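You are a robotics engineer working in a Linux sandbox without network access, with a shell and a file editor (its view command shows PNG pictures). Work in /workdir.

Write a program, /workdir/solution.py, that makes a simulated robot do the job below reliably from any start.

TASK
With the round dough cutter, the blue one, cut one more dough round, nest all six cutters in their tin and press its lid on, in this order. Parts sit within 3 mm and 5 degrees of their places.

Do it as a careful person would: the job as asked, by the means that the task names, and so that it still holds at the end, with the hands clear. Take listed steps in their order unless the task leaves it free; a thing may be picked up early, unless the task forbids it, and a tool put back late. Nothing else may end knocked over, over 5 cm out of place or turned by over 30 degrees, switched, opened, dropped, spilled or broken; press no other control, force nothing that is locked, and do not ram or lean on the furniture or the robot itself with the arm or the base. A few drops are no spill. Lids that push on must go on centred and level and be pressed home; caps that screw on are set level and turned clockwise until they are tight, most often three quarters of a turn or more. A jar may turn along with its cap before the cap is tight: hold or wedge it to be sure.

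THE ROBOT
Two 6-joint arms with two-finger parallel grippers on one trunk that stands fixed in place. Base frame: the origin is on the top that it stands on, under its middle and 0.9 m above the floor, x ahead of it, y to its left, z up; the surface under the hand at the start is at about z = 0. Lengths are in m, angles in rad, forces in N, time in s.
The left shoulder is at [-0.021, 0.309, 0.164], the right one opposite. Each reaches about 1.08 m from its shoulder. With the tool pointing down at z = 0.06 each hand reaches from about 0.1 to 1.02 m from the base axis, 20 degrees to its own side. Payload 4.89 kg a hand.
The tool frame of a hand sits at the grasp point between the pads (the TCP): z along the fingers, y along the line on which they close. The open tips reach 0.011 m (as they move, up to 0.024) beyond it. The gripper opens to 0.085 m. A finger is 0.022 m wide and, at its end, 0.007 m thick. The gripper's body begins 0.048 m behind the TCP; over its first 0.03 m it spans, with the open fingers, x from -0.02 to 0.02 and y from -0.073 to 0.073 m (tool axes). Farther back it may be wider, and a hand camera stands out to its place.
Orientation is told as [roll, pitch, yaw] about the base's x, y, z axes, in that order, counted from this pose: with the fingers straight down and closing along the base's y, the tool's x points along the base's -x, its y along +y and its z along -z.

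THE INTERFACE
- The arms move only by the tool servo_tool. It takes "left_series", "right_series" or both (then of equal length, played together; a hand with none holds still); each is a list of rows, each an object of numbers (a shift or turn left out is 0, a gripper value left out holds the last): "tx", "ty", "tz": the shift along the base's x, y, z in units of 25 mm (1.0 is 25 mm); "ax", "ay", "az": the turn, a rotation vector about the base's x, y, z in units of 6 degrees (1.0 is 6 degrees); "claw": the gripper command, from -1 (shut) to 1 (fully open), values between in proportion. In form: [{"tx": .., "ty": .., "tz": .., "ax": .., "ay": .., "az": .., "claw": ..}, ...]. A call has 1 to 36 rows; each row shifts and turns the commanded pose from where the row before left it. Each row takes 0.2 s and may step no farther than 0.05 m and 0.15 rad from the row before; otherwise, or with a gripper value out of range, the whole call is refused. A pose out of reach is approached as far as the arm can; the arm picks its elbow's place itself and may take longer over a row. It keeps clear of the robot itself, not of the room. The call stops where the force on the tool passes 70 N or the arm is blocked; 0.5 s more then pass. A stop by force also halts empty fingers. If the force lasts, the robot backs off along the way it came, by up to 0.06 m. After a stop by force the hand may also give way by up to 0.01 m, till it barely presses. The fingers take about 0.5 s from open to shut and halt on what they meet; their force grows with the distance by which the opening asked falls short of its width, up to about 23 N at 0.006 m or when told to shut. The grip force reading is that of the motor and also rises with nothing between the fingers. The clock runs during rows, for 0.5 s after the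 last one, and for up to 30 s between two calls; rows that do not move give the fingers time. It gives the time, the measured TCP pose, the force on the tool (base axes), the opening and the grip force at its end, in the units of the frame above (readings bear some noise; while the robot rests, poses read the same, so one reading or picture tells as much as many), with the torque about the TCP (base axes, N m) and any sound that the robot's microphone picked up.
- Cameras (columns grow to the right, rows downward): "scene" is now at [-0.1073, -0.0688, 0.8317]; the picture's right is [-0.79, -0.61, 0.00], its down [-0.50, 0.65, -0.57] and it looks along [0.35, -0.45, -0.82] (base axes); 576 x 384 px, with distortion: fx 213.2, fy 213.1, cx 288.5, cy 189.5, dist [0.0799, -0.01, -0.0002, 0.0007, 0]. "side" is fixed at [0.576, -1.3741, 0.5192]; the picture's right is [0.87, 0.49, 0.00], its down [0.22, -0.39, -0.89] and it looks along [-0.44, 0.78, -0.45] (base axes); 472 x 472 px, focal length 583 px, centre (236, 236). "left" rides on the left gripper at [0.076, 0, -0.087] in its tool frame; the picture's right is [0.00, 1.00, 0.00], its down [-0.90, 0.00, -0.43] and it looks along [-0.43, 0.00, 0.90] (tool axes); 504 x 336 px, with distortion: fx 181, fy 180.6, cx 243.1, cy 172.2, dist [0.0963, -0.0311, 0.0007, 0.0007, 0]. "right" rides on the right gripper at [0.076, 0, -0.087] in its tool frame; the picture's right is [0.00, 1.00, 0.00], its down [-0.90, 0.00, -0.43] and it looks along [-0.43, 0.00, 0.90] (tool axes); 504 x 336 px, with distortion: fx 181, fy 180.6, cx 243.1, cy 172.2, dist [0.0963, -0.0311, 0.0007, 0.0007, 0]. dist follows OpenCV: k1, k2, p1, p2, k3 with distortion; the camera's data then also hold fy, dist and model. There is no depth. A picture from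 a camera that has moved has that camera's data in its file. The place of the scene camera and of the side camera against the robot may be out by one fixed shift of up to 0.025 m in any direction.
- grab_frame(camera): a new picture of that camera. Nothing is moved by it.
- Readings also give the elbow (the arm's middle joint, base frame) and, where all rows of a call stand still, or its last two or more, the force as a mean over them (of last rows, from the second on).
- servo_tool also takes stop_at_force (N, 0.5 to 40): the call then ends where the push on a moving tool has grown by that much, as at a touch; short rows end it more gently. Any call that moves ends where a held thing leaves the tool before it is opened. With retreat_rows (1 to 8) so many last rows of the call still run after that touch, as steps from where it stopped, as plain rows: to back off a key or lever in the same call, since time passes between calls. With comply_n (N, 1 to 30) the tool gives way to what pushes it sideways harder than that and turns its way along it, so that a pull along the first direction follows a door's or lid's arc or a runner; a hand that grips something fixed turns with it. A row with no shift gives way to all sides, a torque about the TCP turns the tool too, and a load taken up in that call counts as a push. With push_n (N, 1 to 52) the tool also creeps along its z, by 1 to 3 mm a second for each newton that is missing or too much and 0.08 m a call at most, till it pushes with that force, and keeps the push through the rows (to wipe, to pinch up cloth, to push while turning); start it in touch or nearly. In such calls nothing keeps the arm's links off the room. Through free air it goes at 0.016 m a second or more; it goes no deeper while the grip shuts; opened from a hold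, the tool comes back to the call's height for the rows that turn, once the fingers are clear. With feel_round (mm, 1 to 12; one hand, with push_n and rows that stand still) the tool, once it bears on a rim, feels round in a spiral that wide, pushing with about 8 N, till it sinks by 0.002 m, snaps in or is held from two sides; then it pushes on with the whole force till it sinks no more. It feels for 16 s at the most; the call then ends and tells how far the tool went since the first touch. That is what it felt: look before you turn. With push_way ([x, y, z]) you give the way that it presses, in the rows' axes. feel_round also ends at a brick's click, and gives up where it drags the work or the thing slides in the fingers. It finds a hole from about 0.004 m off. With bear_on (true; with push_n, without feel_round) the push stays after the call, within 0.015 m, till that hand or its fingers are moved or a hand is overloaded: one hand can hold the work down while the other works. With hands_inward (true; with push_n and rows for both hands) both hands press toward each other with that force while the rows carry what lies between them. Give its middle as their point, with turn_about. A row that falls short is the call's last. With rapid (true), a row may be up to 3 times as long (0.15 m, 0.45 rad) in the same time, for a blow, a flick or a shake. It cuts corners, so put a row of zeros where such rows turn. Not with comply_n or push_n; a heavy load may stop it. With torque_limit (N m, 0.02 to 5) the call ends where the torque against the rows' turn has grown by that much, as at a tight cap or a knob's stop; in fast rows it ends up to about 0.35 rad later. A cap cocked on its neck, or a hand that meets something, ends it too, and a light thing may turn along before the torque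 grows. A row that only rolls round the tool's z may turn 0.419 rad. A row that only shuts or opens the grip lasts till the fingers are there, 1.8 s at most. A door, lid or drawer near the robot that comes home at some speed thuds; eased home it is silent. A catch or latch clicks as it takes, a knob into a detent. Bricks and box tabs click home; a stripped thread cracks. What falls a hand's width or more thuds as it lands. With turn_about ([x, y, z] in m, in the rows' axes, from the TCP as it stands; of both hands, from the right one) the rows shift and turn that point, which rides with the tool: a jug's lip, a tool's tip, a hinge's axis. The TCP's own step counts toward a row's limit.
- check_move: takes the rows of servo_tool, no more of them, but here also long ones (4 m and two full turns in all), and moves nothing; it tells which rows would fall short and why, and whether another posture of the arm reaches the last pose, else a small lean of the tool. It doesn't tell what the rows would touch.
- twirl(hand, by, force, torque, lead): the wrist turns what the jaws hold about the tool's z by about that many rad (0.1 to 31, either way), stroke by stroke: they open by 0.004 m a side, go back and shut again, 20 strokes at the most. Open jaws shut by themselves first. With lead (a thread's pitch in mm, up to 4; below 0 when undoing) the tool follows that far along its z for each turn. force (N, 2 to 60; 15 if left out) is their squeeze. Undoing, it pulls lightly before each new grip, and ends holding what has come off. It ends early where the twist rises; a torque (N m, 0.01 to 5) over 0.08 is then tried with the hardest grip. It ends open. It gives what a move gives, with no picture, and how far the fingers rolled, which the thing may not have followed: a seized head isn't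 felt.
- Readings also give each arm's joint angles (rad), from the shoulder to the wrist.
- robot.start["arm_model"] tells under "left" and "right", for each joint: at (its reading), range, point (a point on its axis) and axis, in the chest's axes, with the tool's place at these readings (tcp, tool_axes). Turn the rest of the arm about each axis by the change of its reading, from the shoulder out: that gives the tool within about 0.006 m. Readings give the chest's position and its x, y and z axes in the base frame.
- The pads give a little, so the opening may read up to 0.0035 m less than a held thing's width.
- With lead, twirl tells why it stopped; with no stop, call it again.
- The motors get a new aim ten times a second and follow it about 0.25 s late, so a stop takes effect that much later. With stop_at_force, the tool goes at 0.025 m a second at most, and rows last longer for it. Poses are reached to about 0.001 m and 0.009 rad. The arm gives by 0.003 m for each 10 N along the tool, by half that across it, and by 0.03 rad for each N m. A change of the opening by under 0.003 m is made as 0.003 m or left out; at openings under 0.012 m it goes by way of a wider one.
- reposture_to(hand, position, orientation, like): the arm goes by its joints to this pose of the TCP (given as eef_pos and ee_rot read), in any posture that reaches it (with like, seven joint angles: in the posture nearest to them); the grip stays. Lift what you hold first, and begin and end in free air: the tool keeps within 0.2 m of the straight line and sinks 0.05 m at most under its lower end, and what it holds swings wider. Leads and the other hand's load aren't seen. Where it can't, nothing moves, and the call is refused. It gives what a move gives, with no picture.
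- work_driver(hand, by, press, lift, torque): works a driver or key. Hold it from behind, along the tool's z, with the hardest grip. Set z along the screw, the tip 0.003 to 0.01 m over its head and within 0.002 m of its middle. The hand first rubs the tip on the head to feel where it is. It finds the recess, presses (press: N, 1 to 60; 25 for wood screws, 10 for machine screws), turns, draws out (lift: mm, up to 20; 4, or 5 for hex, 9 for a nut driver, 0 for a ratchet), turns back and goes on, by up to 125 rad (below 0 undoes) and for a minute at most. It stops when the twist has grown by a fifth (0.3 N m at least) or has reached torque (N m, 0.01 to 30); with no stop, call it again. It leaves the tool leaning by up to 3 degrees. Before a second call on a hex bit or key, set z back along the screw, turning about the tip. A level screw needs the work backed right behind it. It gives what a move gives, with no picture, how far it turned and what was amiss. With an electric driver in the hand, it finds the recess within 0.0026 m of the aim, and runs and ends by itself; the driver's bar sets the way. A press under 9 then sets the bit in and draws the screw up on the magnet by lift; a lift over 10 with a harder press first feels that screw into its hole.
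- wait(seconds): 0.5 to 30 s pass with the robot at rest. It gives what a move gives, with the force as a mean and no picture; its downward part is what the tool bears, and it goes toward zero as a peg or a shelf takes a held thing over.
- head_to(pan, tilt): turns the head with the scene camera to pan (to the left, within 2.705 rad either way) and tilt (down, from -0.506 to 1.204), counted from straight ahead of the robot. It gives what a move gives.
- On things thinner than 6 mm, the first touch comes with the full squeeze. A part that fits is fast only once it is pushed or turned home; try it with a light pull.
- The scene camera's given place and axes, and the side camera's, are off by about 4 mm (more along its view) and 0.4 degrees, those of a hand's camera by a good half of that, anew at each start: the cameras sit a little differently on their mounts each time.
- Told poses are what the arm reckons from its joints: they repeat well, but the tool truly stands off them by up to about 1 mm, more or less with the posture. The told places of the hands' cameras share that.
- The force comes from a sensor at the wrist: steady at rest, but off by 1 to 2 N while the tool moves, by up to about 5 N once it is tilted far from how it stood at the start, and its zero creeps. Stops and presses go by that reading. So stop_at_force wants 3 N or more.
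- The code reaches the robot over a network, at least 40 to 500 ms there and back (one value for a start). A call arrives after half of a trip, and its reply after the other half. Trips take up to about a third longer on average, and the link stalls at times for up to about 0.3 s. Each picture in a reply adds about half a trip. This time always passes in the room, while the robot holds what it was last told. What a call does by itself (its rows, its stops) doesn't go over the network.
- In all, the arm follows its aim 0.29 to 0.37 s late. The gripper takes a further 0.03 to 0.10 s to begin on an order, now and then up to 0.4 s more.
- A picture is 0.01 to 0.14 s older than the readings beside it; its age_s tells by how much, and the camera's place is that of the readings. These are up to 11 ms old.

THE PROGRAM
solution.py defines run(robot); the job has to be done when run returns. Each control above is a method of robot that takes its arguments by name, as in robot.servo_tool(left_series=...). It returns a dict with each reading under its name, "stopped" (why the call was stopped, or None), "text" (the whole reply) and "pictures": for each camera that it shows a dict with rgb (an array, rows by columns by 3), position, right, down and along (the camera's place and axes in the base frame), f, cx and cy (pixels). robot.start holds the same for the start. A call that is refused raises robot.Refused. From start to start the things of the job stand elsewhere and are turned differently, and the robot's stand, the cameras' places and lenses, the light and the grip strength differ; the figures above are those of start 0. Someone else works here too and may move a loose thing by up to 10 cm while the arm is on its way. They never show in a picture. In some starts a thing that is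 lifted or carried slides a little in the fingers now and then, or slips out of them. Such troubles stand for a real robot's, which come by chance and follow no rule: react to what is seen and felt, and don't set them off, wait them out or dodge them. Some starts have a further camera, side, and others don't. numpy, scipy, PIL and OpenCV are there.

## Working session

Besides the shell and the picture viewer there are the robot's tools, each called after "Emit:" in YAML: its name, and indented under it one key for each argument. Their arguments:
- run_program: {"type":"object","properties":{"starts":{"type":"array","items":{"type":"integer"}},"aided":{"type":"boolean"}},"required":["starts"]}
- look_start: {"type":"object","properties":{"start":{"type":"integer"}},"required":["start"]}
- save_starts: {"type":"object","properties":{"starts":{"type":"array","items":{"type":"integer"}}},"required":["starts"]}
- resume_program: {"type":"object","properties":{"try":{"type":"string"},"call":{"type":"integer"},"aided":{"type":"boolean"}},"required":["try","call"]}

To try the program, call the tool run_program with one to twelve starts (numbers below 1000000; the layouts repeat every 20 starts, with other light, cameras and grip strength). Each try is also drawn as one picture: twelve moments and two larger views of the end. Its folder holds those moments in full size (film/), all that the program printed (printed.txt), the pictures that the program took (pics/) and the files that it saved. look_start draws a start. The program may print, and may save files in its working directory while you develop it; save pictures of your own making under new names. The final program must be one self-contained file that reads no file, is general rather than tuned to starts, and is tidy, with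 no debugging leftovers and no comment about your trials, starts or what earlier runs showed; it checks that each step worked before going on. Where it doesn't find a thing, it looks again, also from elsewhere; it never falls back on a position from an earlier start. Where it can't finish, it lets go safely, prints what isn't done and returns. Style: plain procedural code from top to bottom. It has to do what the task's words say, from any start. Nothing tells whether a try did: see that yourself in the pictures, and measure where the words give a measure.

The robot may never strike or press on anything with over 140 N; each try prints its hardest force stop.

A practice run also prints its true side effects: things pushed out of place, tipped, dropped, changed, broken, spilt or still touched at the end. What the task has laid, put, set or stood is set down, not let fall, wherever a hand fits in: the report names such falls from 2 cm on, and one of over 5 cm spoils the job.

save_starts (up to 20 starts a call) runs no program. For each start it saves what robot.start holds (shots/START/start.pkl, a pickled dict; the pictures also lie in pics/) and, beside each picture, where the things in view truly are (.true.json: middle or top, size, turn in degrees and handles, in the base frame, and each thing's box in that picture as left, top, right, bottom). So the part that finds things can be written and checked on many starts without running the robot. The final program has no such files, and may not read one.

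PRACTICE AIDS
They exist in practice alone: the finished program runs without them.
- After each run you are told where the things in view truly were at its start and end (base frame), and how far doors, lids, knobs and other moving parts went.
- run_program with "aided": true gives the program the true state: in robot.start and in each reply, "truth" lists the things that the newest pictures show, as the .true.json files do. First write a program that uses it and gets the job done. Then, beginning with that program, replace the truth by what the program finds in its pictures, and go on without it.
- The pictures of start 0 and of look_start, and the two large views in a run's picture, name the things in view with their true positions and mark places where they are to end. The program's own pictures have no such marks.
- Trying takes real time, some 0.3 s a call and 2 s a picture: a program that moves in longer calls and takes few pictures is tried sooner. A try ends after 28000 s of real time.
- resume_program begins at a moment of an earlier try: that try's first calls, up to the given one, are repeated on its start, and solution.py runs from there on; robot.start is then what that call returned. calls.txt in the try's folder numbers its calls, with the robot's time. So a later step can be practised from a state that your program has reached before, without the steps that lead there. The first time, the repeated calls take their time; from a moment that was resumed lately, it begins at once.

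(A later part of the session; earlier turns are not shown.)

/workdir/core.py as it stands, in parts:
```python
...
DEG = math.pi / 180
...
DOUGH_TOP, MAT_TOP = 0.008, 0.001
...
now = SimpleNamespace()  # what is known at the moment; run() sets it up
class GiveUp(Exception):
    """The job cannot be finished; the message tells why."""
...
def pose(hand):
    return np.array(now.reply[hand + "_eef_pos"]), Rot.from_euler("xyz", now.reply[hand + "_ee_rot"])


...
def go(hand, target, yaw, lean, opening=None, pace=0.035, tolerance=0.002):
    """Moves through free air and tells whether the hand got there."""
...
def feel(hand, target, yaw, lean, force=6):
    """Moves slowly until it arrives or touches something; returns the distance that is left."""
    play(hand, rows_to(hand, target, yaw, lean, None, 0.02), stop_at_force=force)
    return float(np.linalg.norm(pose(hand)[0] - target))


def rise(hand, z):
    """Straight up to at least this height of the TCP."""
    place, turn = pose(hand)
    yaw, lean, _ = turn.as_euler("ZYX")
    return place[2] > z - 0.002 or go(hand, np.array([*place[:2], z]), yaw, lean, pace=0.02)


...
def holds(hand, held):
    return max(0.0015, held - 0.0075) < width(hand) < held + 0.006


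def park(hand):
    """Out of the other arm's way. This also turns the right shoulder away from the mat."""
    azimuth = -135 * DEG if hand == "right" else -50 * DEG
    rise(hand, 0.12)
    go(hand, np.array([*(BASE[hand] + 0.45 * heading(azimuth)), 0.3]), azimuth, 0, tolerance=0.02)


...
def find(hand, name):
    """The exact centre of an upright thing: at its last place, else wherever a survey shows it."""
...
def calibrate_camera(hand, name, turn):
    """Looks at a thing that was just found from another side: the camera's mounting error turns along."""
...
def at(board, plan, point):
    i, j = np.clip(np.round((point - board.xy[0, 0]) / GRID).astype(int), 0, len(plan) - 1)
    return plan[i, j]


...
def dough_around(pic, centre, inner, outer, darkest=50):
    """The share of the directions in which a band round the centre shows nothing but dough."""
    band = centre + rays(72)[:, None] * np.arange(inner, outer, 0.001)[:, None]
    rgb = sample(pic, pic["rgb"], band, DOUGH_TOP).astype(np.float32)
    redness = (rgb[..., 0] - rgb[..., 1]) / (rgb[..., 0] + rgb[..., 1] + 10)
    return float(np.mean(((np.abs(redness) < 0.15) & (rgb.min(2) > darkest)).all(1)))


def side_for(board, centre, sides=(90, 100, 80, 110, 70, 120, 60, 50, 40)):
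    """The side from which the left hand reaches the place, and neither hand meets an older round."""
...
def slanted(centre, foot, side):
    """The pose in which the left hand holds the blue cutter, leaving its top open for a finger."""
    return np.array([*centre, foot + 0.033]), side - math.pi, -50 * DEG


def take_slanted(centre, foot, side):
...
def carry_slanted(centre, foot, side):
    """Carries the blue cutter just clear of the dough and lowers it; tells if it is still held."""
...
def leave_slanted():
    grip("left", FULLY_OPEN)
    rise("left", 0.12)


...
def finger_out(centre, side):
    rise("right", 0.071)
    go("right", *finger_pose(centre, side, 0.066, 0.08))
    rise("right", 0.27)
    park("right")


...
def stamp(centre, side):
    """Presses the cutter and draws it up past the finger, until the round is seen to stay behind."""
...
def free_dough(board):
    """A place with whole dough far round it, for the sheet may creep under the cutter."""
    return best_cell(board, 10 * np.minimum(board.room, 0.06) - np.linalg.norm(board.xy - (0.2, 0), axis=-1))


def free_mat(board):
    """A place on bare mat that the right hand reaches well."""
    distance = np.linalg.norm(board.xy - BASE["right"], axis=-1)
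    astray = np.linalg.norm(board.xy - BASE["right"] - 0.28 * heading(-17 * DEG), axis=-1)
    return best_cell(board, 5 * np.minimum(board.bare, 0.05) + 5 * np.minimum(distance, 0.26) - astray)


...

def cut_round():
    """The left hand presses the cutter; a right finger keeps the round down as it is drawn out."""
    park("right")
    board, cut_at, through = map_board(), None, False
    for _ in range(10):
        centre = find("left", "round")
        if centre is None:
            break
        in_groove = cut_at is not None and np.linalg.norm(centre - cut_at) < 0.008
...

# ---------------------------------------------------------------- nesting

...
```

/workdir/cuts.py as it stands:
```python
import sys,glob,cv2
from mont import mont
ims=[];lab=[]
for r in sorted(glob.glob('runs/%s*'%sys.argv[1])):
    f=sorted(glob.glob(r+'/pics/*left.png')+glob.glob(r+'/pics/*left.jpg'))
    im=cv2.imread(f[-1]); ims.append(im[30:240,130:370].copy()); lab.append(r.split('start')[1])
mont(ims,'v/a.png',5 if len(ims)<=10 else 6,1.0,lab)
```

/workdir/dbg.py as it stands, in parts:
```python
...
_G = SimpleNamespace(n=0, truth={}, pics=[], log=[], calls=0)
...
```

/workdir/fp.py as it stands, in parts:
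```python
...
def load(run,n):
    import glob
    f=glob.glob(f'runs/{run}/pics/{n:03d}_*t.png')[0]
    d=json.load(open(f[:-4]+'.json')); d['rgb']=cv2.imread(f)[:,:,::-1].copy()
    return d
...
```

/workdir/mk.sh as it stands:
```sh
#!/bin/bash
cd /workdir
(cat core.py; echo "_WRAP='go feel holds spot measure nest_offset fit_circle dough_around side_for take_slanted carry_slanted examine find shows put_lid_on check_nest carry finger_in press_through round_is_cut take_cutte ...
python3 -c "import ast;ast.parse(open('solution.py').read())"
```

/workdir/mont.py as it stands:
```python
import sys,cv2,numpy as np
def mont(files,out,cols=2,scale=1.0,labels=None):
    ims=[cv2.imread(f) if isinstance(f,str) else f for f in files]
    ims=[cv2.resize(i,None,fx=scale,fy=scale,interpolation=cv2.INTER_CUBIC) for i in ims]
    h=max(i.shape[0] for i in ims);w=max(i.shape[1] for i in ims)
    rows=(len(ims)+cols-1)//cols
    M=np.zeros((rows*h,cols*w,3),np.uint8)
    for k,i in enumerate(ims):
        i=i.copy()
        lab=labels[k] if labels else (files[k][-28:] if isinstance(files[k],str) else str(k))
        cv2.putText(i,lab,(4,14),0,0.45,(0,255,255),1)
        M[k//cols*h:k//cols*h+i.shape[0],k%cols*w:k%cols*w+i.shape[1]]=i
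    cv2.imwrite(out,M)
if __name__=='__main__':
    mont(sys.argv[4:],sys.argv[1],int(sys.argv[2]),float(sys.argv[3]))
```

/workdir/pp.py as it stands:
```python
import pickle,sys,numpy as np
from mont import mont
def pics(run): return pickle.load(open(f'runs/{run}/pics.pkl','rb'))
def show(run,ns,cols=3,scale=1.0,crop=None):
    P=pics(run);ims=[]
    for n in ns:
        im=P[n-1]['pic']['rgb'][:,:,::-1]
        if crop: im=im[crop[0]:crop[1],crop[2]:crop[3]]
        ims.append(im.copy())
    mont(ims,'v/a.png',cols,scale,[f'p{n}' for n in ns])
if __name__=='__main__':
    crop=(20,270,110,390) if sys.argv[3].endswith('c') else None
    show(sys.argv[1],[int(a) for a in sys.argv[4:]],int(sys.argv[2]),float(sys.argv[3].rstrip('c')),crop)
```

View /workdir/v/a.png

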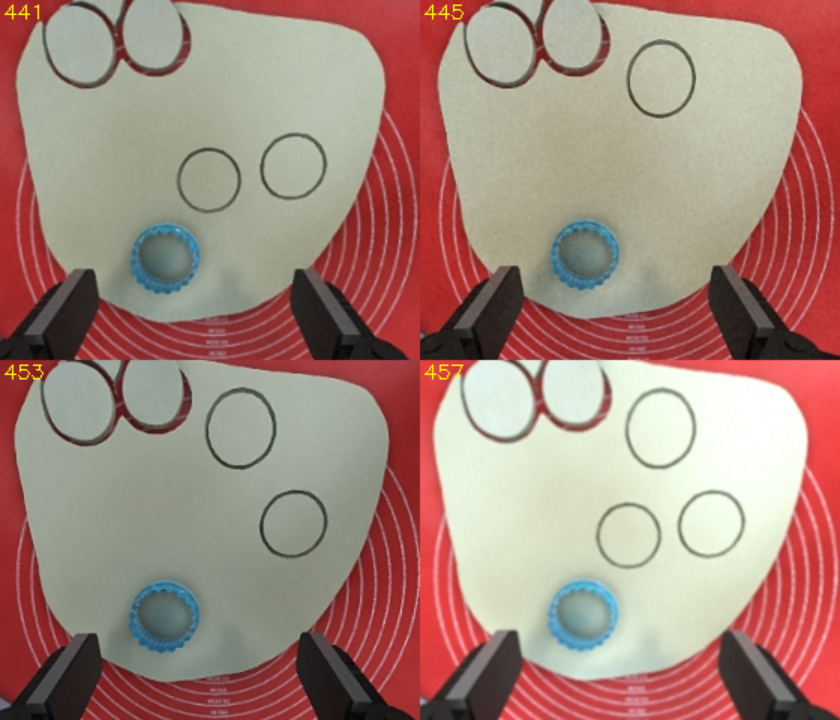

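```bash
cd /workdir; cat probe.py; tail -n 30 runs/067*/printed.txt; diff <(sed -n '952,$p' solution.py | tail -60) probe.py | head -5
```

```text
_out=[]
def _S():
    r=now.robot.grab_frame(camera='left'); T={t['name']:t for t in r['truth']}
    return T.get('dough sheet',{}),T.get('round dough cutter',{})
def _take(centre,foot,side,step):
    rise("left", 0.12)
    go("left", *slanted(centre, 0.09, side), FULLY_OPEN)
    go("left", *slanted(centre, foot + 0.05, side))
    s0,k0=_S()
    feel("left", *slanted(centre, foot-step*0.6, side))
    if step: play("left", [row((0, 0, step))] + [row((0, 0, step), opening=0)] * 5)
    else: grip('left',0)
    rise('left',0.06)
    s,k=_S(); p=pose('left')[0]
    _out.append('v%.1f: creep %.0f grip h%.0f xy%.0f w%.0f t%s'%(step*1e3,1e3*np.linalg.norm(np.array(s['centre'][:2])-s0['centre'][:2]),1e3*(p[2]-k['foot_top_z'][0]),1e3*np.linalg.norm(p[:2]-k['centre'][:2]),width('left')*1e3,k.get('tilt')))
    return p[2]-k['foot_top_z'][0]-0.033
def _probe(robot):
    now.robot, now.reply, now.camera_shift = robot, robot.start, {'left': np.zeros(3), 'right': np.zeros(3)}
    now.places, now.nested, now.landing_errors, now.doubts = {}, [], [], []
    park('right'); board=map_board()
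    c=find('left','round'); calibrate_camera('left','round',-90*DEG); c=now.places['round']
    sh=np.array(_G.truth['dough sheet']['centre'][:2])
    spots=[sh+d for d in ((-0.01,0.085),(0.0,0.01),(0.065,0.05),(0.07,-0.03))]
    try:
        for step,nxt in zip((0.001,0.001,0.0015,0.0015),spots):
            side=side_for(board,c); dz=_take(c,DOUGH_TOP,side,step)
            go('left',*slanted(nxt,0.027,side),pace=0.025); go('left',*slanted(nxt,DOUGH_TOP+0.002+dz,side),pace=0.01)
            now.places['round']=nxt; leave_slanted(); c=find('left','round')
    finally:
        print(' | '.join(_out))
        cv2.imwrite('my.png',hover('left',sh,0.16)['rgb'][20:260,110:390,::-1])
_run=_probe
==> runs/067_start441/printed.txt <==
v1.0: creep 0 grip h34 xy1 w60 t0 | v1.0: creep 0 grip h35 xy0 w60 t0 | v1.5: creep 0 grip h35 xy1 w60 t0 | v1.5: creep 0 grip h34 xy0 w60 t0

==> runs/067_start445/printed.txt <==
v1.0: creep 0 grip h35 xy1 w60 t0 | v1.0: creep 0 grip h34 xy2 w60 t0 | v1.5: creep 0 grip h34 xy1 w60 t0 | v1.5: creep 0 grip h34 xy0 w60 t1

==> runs/067_start453/printed.txt <==
v1.0: creep 0 grip h34 xy1 w60 t0 | v1.0: creep 0 grip h32 xy2 w60 t0 | v1.5: creep 0 grip h33 xy1 w60 t0 | v1.5: creep 0 grip h34 xy1 w60 t0

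==> runs/067_start457/printed.txt <==
v1.0: creep 0 grip h34 xy2 w60 t1 | v1.0: creep 0 grip h35 xy2 w60 t1 | v1.5: creep 0 grip h34 xy1 w60 t0 | v1.5: creep 0 grip h35 xy1 w60 t0
1,28d0
<         return r
<     globals()[name] = g
< for _n in _WRAP:
<     if _n in globals(): _wrap(_n)
```

```bash
cd /workdir; ls runs | tail -30; ls runs/067_start457; python3 - <<'E'
import pickle,glob
for r in ['runs/067_start457']+sorted(glob.glob('runs/066*'))[:3]:
    P=pickle.load(open(r+'/pics.pkl','rb'))
    T={}
    for p in P:
        for t in p['truth'] or []: T[t['name']]=t
    print(r,list(T))
    for k in T:
        if 'dough' in k and 'cutter' not in k: print('  ',{a:b for a,b in T[k].items() if a!='box'})
E
```

```text
060_start405
060_start406
060_start408
060_start409
060_start415
060_start418
061_start403
062_start403
063_start403
064_start402
064_start403
064_start408
064_start424
064_start425
064_start427
064_start430
064_start431
065_start424
066_start424
066_start441
066_start445
066_start449
066_start453
066_start456
066_start457
066_start459
067_start441
067_start445
067_start453
067_start457
calls.txt
film
film.png
log.txt
my.png
pics
pics.pkl
printed.txt
solution.py
runs/067_start457 ['round dough cutter', 'dough sheet', 'cutter tin', 'giant dough cutter', 'wide dough cutter', 'large dough cutter', 'small dough cutter', 'tiny dough cutter', 'cutter tin lid', 'silicone baking mat', 'dough round', 'dough scrap', 'artificial mandarin plant', 'rolling pin', 'oil dish']
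   {'name': 'dough sheet', 'centre': [0.389, -0.266, 0.005], 'corners': [[0.494, -0.379, 0.008], [0.482, -0.167, 0.008], [0.276, -0.133, 0.008], [0.267, -0.394, 0.008]], 'top_z': 0.008}
   {'name': 'dough round', 'centre': [0.284, -0.364, 0.005], 'corners': [[0.305, -0.381, 0.001], [0.306, -0.346, 0.001], [0.265, -0.344, 0.001], [0.264, -0.384, 0.001]], 'top_z': 0.009}
   {'name': 'dough scrap', 'centre': [0.252, -0.345, 0.004], 'corners': [[0.256, -0.379, 0.007], [0.268, -0.334, 0.001], [0.241, -0.32, 0.001], [0.255, -0.379, 0.007]], 'top_z': 0.007}
runs/066_start424 ['round dough cutter', 'dough sheet', 'cutter tin', 'giant dough cutter', 'wide dough cutter', 'large dough cutter', 'small dough cutter', 'tiny dough cutter', 'cutter tin lid', 'silicone baking mat', 'dough round', 'dough scrap', 'artificial mandarin plant', 'rolling pin', 'serving plate', 'kitchen scale', 'kitchen scale tare button', 'mug', 'measuring jug', 'sponge']
   {'name': 'dough sheet', 'centre': [0.39, -0.265, 0.005], 'corners': [[0.494, -0.379, 0.008], [0.483, -0.166, 0.008], [0.278, -0.129, 0.008], [0.267, -0.393, 0.008]], 'top_z': 0.041}
   {'name': 'dough round', 'centre': [0.274, -0.303, 0.006], 'corners': [[0.295, -0.287, 0.009], [0.259, -0.282, 0.006], [0.254, -0.319, 0.009], [0.288, -0.325, 0.009]], 'top_z': 0.014}
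   {'name': 'dough scrap', 'centre': [0.253, -0.344, 0.004], 'corners': [[0.256, -0.378, 0.007], [0.269, -0.333, 0.007], [0.242, -0.319, 0.001], [0.255, -0.378, 0.007]], 'top_z': 0.007}
runs/066_start441 ['round dough cutter', 'dough sheet', 'cutter tin', 'giant dough cutter', 'wide dough cutter', 'large dough cutter', 'small dough cutter', 'tiny dough cutter', 'cutter tin lid', 'silicone baking mat', 'dough round', 'dough scrap', 'artificial mandarin plant', 'rolling pin', 'oil dish', 'serving plate', 'kitchen scale', 'kitchen scale tare button', 'mug', 'sponge', 'measuring jug']
   {'name': 'dough sheet', 'centre': [0.393, -0.266, 0.005], 'corners': [[0.495, -0.381, 0.008], [0.488, -0.168, 0.001], [0.283, -0.132, 0.008], [0.273, -0.397, 0.008]], 'top_z': 0.009}
   {'name': 'dough round', 'centre': [0.276, -0.303, 0.006], 'corners': [[0.297, -0.287, 0.009], [0.262, -0.281, 0.006], [0.256, -0.318, 0.009], [0.29, -0.324, 0.009]], 'top_z': 0.014}
   {'name': 'dough scrap', 'centre': [0.255, -0.344, 0.004], 'corners': [[0.258, -0.377, 0.007], [0.271, -0.333, 0.007], [0.244, -0.318, 0.007], [0.257, -0.377, 0.007]], 'top_z': 0.007}
runs/066_start445 ['round dough cutter', 'dough sheet', 'cutter tin', 'giant dough cutter', 'wide dough cutter', 'large dough cutter', 'small dough cutter', 'tiny dough cutter', 'cutter tin lid', 'silicone baking mat', 'dough round', 'dough scrap', 'artificial mandarin plant', 'rolling pin', 'oil dish', 'serving plate', 'kitchen scale', 'kitchen scale tare button', 'mug', 'measuring jug']
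   {'name': 'dough sheet', 'centre': [0.401, -0.262, 0.005], 'corners': [[0.5, -0.379, 0.008], [0.487, -0.156, 0.001], [0.294, -0.125, 0.008], [0.279, -0.39, 0.008]], 'top_z': 0.009}
   {'name': 'dough round', 'centre': [0.284, -0.295, 0.005], 'corners': [[0.305, -0.28, 0.005], [0.271, -0.274, 0.001], [0.263, -0.31, 0.005], [0.297, -0.317, 0.001]], 'top_z': 0.009}
   {'name': 'dough scrap', 'centre': [0.262, -0.336, 0.004], 'corners': [[0.264, -0.37, 0.001], [0.278, -0.326, 0.007], [0.252, -0.311, 0.007], [0.263, -0.37, 0.007]], 'top_z': 0.007}
```

```bash
cd /workdir; diff core_v3.py core_v4.py; cat creep.py
```

```text
531,532c531
<     grip("left", FULLY_OPEN)
<     rise("left", 0.12)
---
>     leave_slanted()
536,537c535,536
< def move_slanted(centre, foot, side):
<     """Carries the blue cutter just clear of the dough and stands it down; tells if it got there."""
---
> def carry_slanted(centre, foot, side):
>     """Carries the blue cutter just clear of the dough and lowers it; tells if it is still held."""
541,542c540
<     arrived = holds("left", 0.060)
<     if arrived:
---
>     if holds("left", 0.060):
544a543,546
>     return holds("left", 0.060)
> 
> 
> def leave_slanted():
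547d548
<     return arrived
571c572
<     """Presses the held cutter slowly down until the mat stops it; tells if it went the dough's depth."""
---
>     """Presses the held cutter slowly down until the mat stops it; tells if it sank into the dough."""
575,577c576,579
<         if start - pose("left")[0][2] > DOUGH_TOP - MAT_TOP - 0.0007:
<             return True
<     return False
---
>         depth = start - pose("left")[0][2]
>         if depth > DOUGH_TOP - MAT_TOP - 0.0007:
>             break
>     return depth > 0.004
594a597
>     """A place with whole dough far round it, for the sheet may creep under the cutter."""
621d623
<         pic = now.picture
623,626c625,627
<         on_dough = not in_groove and dough_around(pic, centre, 0.004, 0.016) > 0.5
<         on_whole_dough = at(board, board.room, centre) > 0.042 or (
<             dough_around(pic, centre, 0.0372, 0.039) > 0.95 and dough_around(pic, centre, 0.002, 0.02) > 0.95)
<         if cut_at is None and on_whole_dough and calibrate_camera("left", "round", -90 * DEG):
---
>         on_dough = not in_groove and (at(board, board.room, centre) > 0.02
>                                       or dough_around(now.picture, centre, 0.004, 0.016) > 0.5)
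>         if cut_at is None and on_dough and calibrate_camera("left", "round", -90 * DEG):
631,635c632,636
<         if cut_at is None and not on_whole_dough:
<             move_slanted(free_dough(board), DOUGH_TOP, side_for(board, free_dough(board)))
<             continue
<         if cut_at is None:
<             go("left", *slanted(centre, DOUGH_TOP + 0.004, side))  # held in touch with the sheet, it drags it along
---
>         if cut_at is None:  # one that comes from the mat is first stood on the dough and taken afresh
>             centre, side = free_dough(board), side_for(board, free_dough(board))
>             if not carry_slanted(centre, DOUGH_TOP + (0.004 if on_dough else 0), side) or not on_dough:
>                 leave_slanted()
>                 continue
642c643
<                 grip("left", FULLY_OPEN)
---
>                 leave_slanted()
644c645,647
<         if not move_slanted(free_mat(board), MAT_TOP, side_for(board, free_mat(board))):
---
>         put_aside = carry_slanted(free_mat(board), MAT_TOP, side_for(board, free_mat(board)))
>         leave_slanted()
>         if not put_aside:
807c810
<     for attempt in range(6):
---
>     for attempt in range(8):
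906c909
<     for attempt in range(5):
---
>     for attempt in range(8):
910c913
<         if put_lid_on(centre, 0.005 + 0.002 * attempt):
---
>         if put_lid_on(centre, 0.006 + 0.002 * min(attempt, 3)):
import sys,glob,os
from pp import pics
for f in sorted(glob.glob('runs/%s*/pics.pkl'%sys.argv[1])):
    run=os.path.basename(os.path.dirname(f)); last=None; out=[]
    for k,p in enumerate(pics(run)[:16],1):
        T={t['name']:t for t in p['truth']}; c=T.get('dough sheet',{}).get('centre')
        if c and c[:2]!=last: out.append('p%d c%d %s'%(k,p['call'],c[:2])); last=c[:2]
    L=open(f[:-8]+'log.txt').read().split('\n')
    print(run,out,[l.split(' ',3)[3][:42] for l in L if 'finger_in' in l or 'round_is_cut' in l])
```

```bash
cd /workdir; python3 - <<'E'
import pickle,glob
for r in sorted(glob.glob('runs/067*'))+sorted(glob.glob('runs/066*')):
    P=pickle.load(open(r+'/pics.pkl','rb'))
    L=[p for p in P if p['cam']=='left']
    for p in (L[0],L[-1]):
        print(r,[(t['name'][6:],t['centre'][:2]) for t in p['truth'] if t['name'].startswith('dough') ])
E
```

```text
runs/067_start441 [('sheet', [0.389, -0.266]), ('round', [0.274, -0.304]), ('round', [0.284, -0.364]), ('scrap', [0.252, -0.345])]
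runs/067_start441 [('sheet', [0.389, -0.266]), ('round', [0.274, -0.304]), ('round', [0.284, -0.364]), ('scrap', [0.252, -0.345])]
runs/067_start445 [('sheet', [0.389, -0.266]), ('round', [0.274, -0.304]), ('round', [0.284, -0.364]), ('scrap', [0.252, -0.345])]
runs/067_start445 [('sheet', [0.389, -0.266]), ('round', [0.274, -0.304]), ('round', [0.284, -0.364]), ('scrap', [0.252, -0.345])]
runs/067_start453 [('sheet', [0.389, -0.166]), ('round', [0.284, -0.264]), ('round', [0.274, -0.204]), ('scrap', [0.252, -0.245])]
runs/067_start453 [('sheet', [0.389, -0.166]), ('round', [0.274, -0.204]), ('round', [0.284, -0.264]), ('scrap', [0.252, -0.245])]
runs/067_start457 [('sheet', [0.389, -0.266]), ('round', [0.274, -0.304]), ('round', [0.284, -0.364]), ('scrap', [0.252, -0.345])]
runs/067_start457 [('sheet', [0.389, -0.266]), ('round', [0.274, -0.304]), ('round', [0.284, -0.364]), ('scrap', [0.252, -0.345])]
runs/066_start424 [('sheet', [0.389, -0.266]), ('round', [0.274, -0.304]), ('round', [0.284, -0.364]), ('scrap', [0.252, -0.345])]
runs/066_start424 [('sheet', [0.39, -0.265]), ('round', [0.274, -0.303]), ('scrap', [0.253, -0.344]), ('round', [0.284, -0.363])]
runs/066_start441 [('sheet', [0.389, -0.266]), ('round', [0.274, -0.304]), ('round', [0.284, -0.364]), ('scrap', [0.252, -0.345])]
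runs/066_start441 [('sheet', [0.393, -0.266]), ('round', [0.276, -0.303]), ('round', [0.285, -0.363]), ('scrap', [0.255, -0.344])]
runs/066_start445 [('sheet', [0.389, -0.266]), ('round', [0.274, -0.304]), ('round', [0.284, -0.364]), ('scrap', [0.252, -0.345])]
runs/066_start445 [('sheet', [0.401, -0.262]), ('round', [0.284, -0.295]), ('round', [0.292, -0.356]), ('scrap', [0.262, -0.336])]
runs/066_start449 [('sheet', [0.389, -0.316]), ('round', [0.274, -0.354]), ('round', [0.284, -0.414]), ('scrap', [0.252, -0.395])]
runs/066_start449 [('sheet', [0.4, -0.313]), ('round', [0.283, -0.347]), ('round', [0.291, -0.408]), ('scrap', [0.261, -0.388])]
runs/066_start453 [('sheet', [0.389, -0.166]), ('round', [0.284, -0.264]), ('round', [0.274, -0.204]), ('scrap', [0.252, -0.245])]
runs/066_start453 [('sheet', [0.395, -0.168]), ('round', [0.278, -0.203]), ('round', [0.286, -0.263]), ('scrap', [0.256, -0.244])]
runs/066_start456 [('sheet', [0.389, -0.266]), ('round', [0.274, -0.304]), ('round', [0.284, -0.364]), ('scrap', [0.252, -0.345])]
runs/066_start456 [('sheet', [0.407, -0.262]), ('round', [0.289, -0.293]), ('round', [0.296, -0.354]), ('scrap', [0.266, -0.333])]
runs/066_start457 [('sheet', [0.389, -0.266]), ('round', [0.274, -0.304]), ('round', [0.284, -0.364]), ('scrap', [0.252, -0.345])]
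runs/066_start457 [('sheet', [0.389, -0.266]), ('round', [0.274, -0.304]), ('round', [0.284, -0.364]), ('scrap', [0.252, -0.345])]
runs/066_start459 [('sheet', [0.389, -0.266]), ('round', [0.274, -0.304]), ('round', [0.284, -0.364]), ('scrap', [0.252, -0.345])]
runs/066_start459 [('sheet', [0.393, -0.266]), ('round', [0.276, -0.302]), ('round', [0.285, -0.363]), ('scrap', [0.255, -0.344])]
```

```bash
cd /workdir; python3 cuts.py 066
```

```text
(no output)
```

View /workdir/v/a.png

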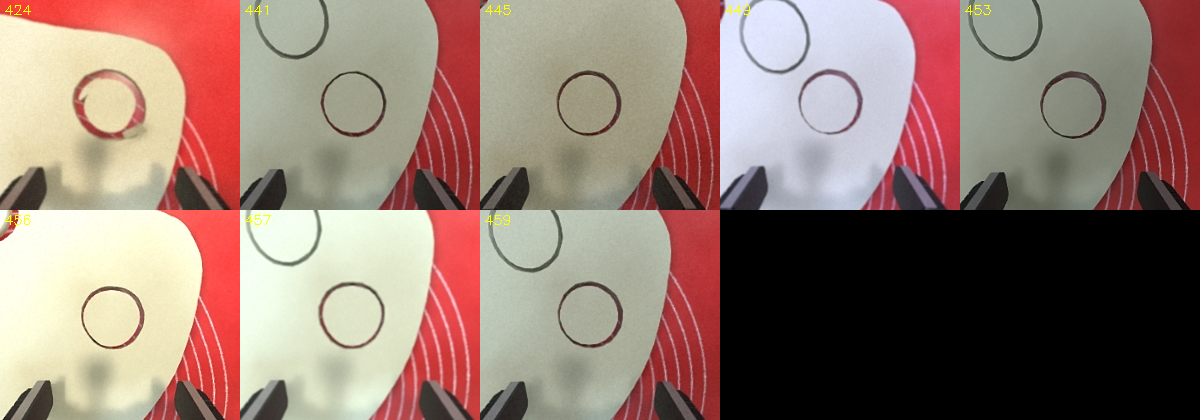

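```bash
cd /workdir; python3 creep.py 066; echo; python3 creep.py 064; head -40 runs/066_start456/log.txt | cut -c1-150
```

```text
066_start424 ['p1 c4 [0.389, -0.266]', 'p12 c52 [0.39, -0.265]'] ['finger_in [0.322, -0.174] 1.5708 -> True ', 'round_is_cut [0.322, -0.174] -> True ']
066_start441 ['p1 c4 [0.389, -0.266]', 'p9 c34 [0.393, -0.266]'] ['finger_in [0.374, -0.184] 1.5708 -> True ', 'round_is_cut [0.374, -0.184] -> True ']
066_start445 ['p1 c4 [0.389, -0.266]', 'p9 c34 [0.401, -0.262]'] ['finger_in [0.386, -0.186] 1.5708 -> True ', 'round_is_cut [0.386, -0.186] -> True ']
066_start449 ['p1 c3 [0.389, -0.316]', 'p9 c33 [0.4, -0.313]'] ['finger_in [0.372, -0.23] 1.5708 -> True ', 'round_is_cut [0.372, -0.23] -> True ']
066_start453 ['p1 c4 [0.389, -0.166]', 'p9 c35 [0.395, -0.168]'] ['finger_in [0.378, -0.078] 1.5708 -> True ', 'round_is_cut [0.378, -0.078] -> True ']
066_start456 ['p1 c4 [0.389, -0.266]', 'p9 c34 [0.407, -0.262]'] ['finger_in [0.384, -0.182] 1.5708 -> True ', 'round_is_cut [0.384, -0.182] -> True ']
066_start457 ['p1 c4 [0.389, -0.266]'] ['finger_in [0.374, -0.176] 1.5708 -> True ', 'round_is_cut [0.374, -0.176] -> True ']
066_start459 ['p1 c4 [0.389, -0.266]', 'p9 c34 [0.393, -0.266]'] ['finger_in [0.376, -0.178] 1.5708 -> True ', 'round_is_cut [0.376, -0.178] -> True ']

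064_start402 ['p1 c4 [0.389, -0.166]'] ['finger_in [0.3298, -0.076] 1.5708 -> True ', 'round_is_cut [0.3298, -0.076] -> True ']
064_start403 ['p1 c4 [0.389, -0.266]', 'p9 c31 [0.39, -0.265]'] ['finger_in [0.3023, -0.2331] 1.9199 -> True', 'round_is_cut [0.3023, -0.2331] -> True ']
064_start408 ['p1 c3 [0.389, -0.266]'] ['finger_in [0.3029, -0.2311] 1.9199 -> True', 'round_is_cut [0.3029, -0.2311] -> True ']
064_start424 ['p1 c4 [0.389, -0.266]', 'p12 c48 [0.401, -0.262]'] ['finger_in [0.3224, -0.173] 1.5708 -> True ', 'round_is_cut [0.3224, -0.173] -> True ']
064_start425 ['p1 c3 [0.389, -0.266]'] ['finger_in [0.3081, -0.2295] 1.7453 -> True', 'round_is_cut [0.3081, -0.2295] -> True ']
064_start427 ['p1 c4 [0.389, -0.266]'] ['finger_in [0.3014, -0.2324] 1.9199 -> True', 'round_is_cut [0.3014, -0.2324] -> True ']
064_start430 ['p1 c4 [0.389, -0.266]'] ['finger_in [0.3025, -0.2324] 1.9199 -> True', 'round_is_cut [0.3025, -0.2324] -> True ']
064_start431 ['p1 c3 [0.389, -0.266]'] ['finger_in [0.3022, -0.2314] 1.9199 -> True', 'round_is_cut [0.3022, -0.2314] -> True ']
[9 c4 p1] spot round [0.36, -0.27] 0.3000 -> ([0.306, -0.23],0.8634) 
[13 c7 p2] spot round [0.306, -0.23] 0.1300 -> ([0.306, -0.23],0.9516) 
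[13 c7 p2] fit_circle [0.306, -0.23] 0.0340 0.0291 0.0020 -> ([0.3067, -0.2297],0.0284,0.9833) 
[13 c7 p2] fit_circle [0.31, -0.23] 0.0340 0.0291 0.0020 -> ([0.3067, -0.2297],0.0284,0.9833) 
[13 c7 p2] fit_circle [0.308, -0.2265] 0.0340 0.0291 0.0020 -> ([0.3067, -0.2297],0.0284,0.9833) 
[13 c7 p2] fit_circle [0.304, -0.2265] 0.0340 0.0291 0.0020 -> ([0.3067, -0.2297],0.0284,0.9833) 
[13 c7 p2] fit_circle [0.302, -0.23] 0.0340 0.0291 0.0020 -> ([0.3067, -0.2297],0.0284,0.9833) 
[13 c7 p2] fit_circle [0.304, -0.2335] 0.0340 0.0291 0.0020 -> ([0.3067, -0.2297],0.0284,0.9833) 
[13 c7 p2] fit_circle [0.308, -0.2335] 0.0340 0.0291 0.0020 -> ([0.3067, -0.2297],0.0284,0.9833) 
[13 c7 p2] measure round [0.306, -0.23] -> [0.3067, -0.2297] err [0.7, 0.3]
[13 c8 p3] fit_circle [0.3067, -0.2297] 0.0340 0.0291 0.0020 -> ([0.3066, -0.2297],0.0284,0.9833) 
[13 c8 p3] fit_circle [0.3107, -0.2297] 0.0340 0.0291 0.0020 -> ([0.3066, -0.2297],0.0284,0.9833) 
[13 c8 p3] fit_circle [0.3087, -0.2262] 0.0340 0.0291 0.0020 -> ([0.3066, -0.2297],0.0284,0.9833) 
[13 c8 p3] fit_circle [0.3047, -0.2262] 0.0340 0.0291 0.0020 -> ([0.3066, -0.2297],0.0284,0.9833) 
[13 c8 p3] fit_circle [0.3027, -0.2297] 0.0340 0.0291 0.0020 -> ([0.3066, -0.2297],0.0284,0.9833) 
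[13 c8 p3] fit_circle [0.3047, -0.2332] 0.0340 0.0291 0.0020 -> ([0.3066, -0.2297],0.0284,0.9833) 
[13 c8 p3] fit_circle [0.3087, -0.2332] 0.0340 0.0291 0.0020 -> ([0.3066, -0.2297],0.0284,0.9833) 
[13 c8 p3] measure round [0.3067, -0.2297] -> [0.3066, -0.2297] err [0.6, 0.3]
[13 c8 p3] examine left round [0.306, -0.23] -> [0.3066, -0.2297] 
[13 c8 p3] find left round -> [0.3066, -0.2297] 
[17 c10 p4] spot round [0.3066, -0.2297] 0.1300 -> ([0.3046, -0.2317],0.9162) 
[17 c10 p4] fit_circle [0.3046, -0.2317] 0.0340 0.0291 0.0020 -> ([0.3054, -0.2311],0.0283,0.9889) 
[17 c10 p4] fit_circle [0.3086, -0.2317] 0.0340 0.0291 0.0020 -> ([0.3054, -0.2311],0.0283,0.9889) 
[17 c10 p4] fit_circle [0.3066, -0.2282] 0.0340 0.0291 0.0020 -> ([0.3054, -0.2311],0.0283,0.9889) 
[17 c10 p4] fit_circle [0.3026, -0.2282] 0.0340 0.0291 0.0020 -> ([0.3054, -0.2311],0.0283,0.9889) 
[17 c10 p4] fit_circle [0.3006, -0.2317] 0.0340 0.0291 0.0020 -> ([0.3054, -0.2311],0.0283,0.9889) 
[17 c10 p4] fit_circle [0.3026, -0.2352] 0.0340 0.0291 0.0020 -> ([0.3054, -0.2311],0.0283,0.9889) 
[17 c10 p4] fit_circle [0.3066, -0.2352] 0.0340 0.0291 0.0020 -> ([0.3054, -0.2311],0.0283,0.9889) 
[17 c10 p4] measure round [0.3046, -0.2317] -> [0.3054, -0.2311] err [-0.6, -1.1]
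[17 c11 p5] fit_circle [0.3054, -0.2311] 0.0340 0.0291 0.0020 -> ([0.3054, -0.2311],0.0283,0.9889) 
[17 c11 p5] fit_circle [0.3094, -0.2311] 0.0340 0.0291 0.0020 -> ([0.3054, -0.2311],0.0283,0.9889) 
[17 c11 p5] fit_circle [0.3074, -0.2276] 0.0340 0.0291 0.0020 -> ([0.3054, -0.2311],0.0283,0.9889) 
[17 c11 p5] fit_circle [0.3034, -0.2276] 0.0340 0.0291 0.0020 -> ([0.3054, -0.2311],0.0283,0.9889) 
[17 c11 p5] fit_circle [0.3014, -0.2311] 0.0340 0.0291 0.0020 -> ([0.3054, -0.2311],0.0283,0.9889) 
[17 c11 p5] fit_circle [0.3034, -0.2346] 0.0340 0.0291 0.0020 -> ([0.3054, -0.2311],0.0283,0.9889) 
[17 c11 p5] fit_circle [0.3074, -0.2346] 0.0340 0.0291 0.0020 -> ([0.3054, -0.2311],0.0283,0.9889) 
[17 c11 p5] measure round [0.3054, -0.2311] -> [0.3054, -0.2311] err [-0.6, -1.1]
[17 c11 p5] examine left round [0.3066, -0.2297] -1.5708 -> [0.3054, -0.2311] 
[21 c13 p6] spot round [0.3066, -0.2297] 0.1300 -> ([0.3066, -0.2297],0.9546) 
[21 c13 p6] fit_circle [0.3066, -0.2297] 0.0340 0.0291 0.0020 -> ([0.3071, -0.2296],0.0284,0.9889) 
```

```bash
cd /workdir; python3 cuts.py 064
```

```text
(no output)
```

View /workdir/v/a.png

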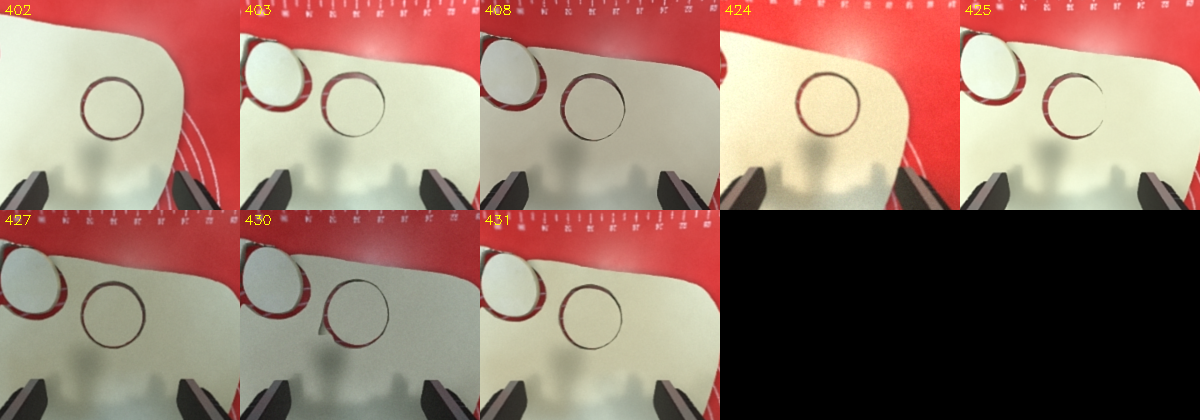

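```bash
cd /workdir; python3 - <<'E'
s=open('core.py').read()
old=s[s.index('def cut_round():'):s.index('# ---------------------------------------------------------------- nesting')]
new='''def on_whole_dough(board, pic, centre):
    """Whether the blue cutter stands where a whole round can be cut."""
    return at(board, board.room, centre) > 0.042 or (
        dough_around(pic, centre, 0.0372, 0.039) > 0.95 and dough_around(pic, centre, 0.002, 0.02) > 0.95)


def cut_round():
    """The left hand presses the cutter; a right finger keeps the round down as it is drawn out."""
    park("right")
    board, cut_at, through = map_board(), None, False
    for _ in range(10):
        centre = find("left", "round")
        if centre is None:
            break
        in_groove = cut_at is not None and np.linalg.norm(centre - cut_at) < 0.008
        on_dough = not in_groove and dough_around(now.picture, centre, 0.004, 0.016) > 0.5
        in_place = cut_at is None and on_whole_dough(board, now.picture, centre)
        if in_place and calibrate_camera("left", "round", -90 * DEG):
            centre = now.places["round"]
        side = side_for(board, centre)
        if not take_slanted(centre, DOUGH_TOP if on_dough or in_place else MAT_TOP, side):
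            continue
        if in_place:  # held in touch with the sheet, the cutter would drag it along
            go("left", *slanted(centre, DOUGH_TOP + 0.004, side))
        elif cut_at is None:
            stand_slanted(free_dough(board), DOUGH_TOP, board)
            continue
        if in_place or in_groove:
            ready = finger_in(centre, side) and holds("left", 0.060)
            if ready:
                cut_at, through = centre, stamp(centre, side) or through
            finger_out(centre, side)
            if not ready:
                leave_slanted()
                continue
        if not stand_slanted(free_mat(board), MAT_TOP, board):
            continue
        seen = round_is_cut(cut_at)
        if seen or through:
            if not seen:
                now.doubts.append("the cutter went through the dough, but the round was not seen lying there")
            park("left")
            return
        board, cut_at = map_board(), None
    raise GiveUp("the blue cutter could not be found, pressed through the dough or put down again")


'''
s=s.replace(old,new)
old=s[s.index('def carry_slanted('):s.index('def leave_slanted')]
new='''def stand_slanted(centre, foot, board):
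    """Carries the blue cutter just clear of the dough and stands it down; tells if it got there."""
    side = side_for(board, centre)
    rise("left", 0.06)
    if holds("left", 0.060):
        go("left", *slanted(centre, 0.027, side), pace=0.025)
    arrived = holds("left", 0.060)
    if arrived:
        feel("left", *slanted(centre, foot, side), force=4)
    now.places["round"] = pose("left")[0][:2]
    leave_slanted()
    return arrived


'''
s=s.replace(old,new)
open('core.py','w').write(s)
E
sed -i 's/carry_slanted/stand_slanted on_whole_dough/' mk.sh
cat > probe.py <<'E'
_out=[]
def _S(tag):
    r=now.robot.grab_frame(camera='left'); T={t['name']:t for t in r['truth']}
    c=T.get('dough sheet',{}).get('centre')
    if c:
        c=np.array(c[:2])
        if not hasattr(_G,'c0'): _G.c0=c
        _out.append('%s %.0f,%.0f'%(tag,*((c-_G.c0)*1e3))); _G.c0=c
_fi=finger_in
def finger_in(c,s):
    _S('grip'); return _fi(c,s)
_mb=map_board
def map_board():
    b=_mb(); _S('0'); return b
_rc=round_is_cut
def round_is_cut(c):
    r=_rc(c); cv2.imwrite('my.png',now.picture['rgb'][30:240,130:370,::-1]); _S('press'); _out.append(str(r)); return r
def _probe(robot):
    now.robot, now.reply, now.camera_shift = robot, robot.start, {'left': np.zeros(3), 'right': np.zeros(3)}
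    now.places, now.nested, now.landing_errors, now.doubts = {}, [], [], []
    try: cut_round()
    finally: print(' | '.join(_out[1:]), now.doubts)
_run=_probe
E
./mk.sh probe.py
```

```text
(no output)
```

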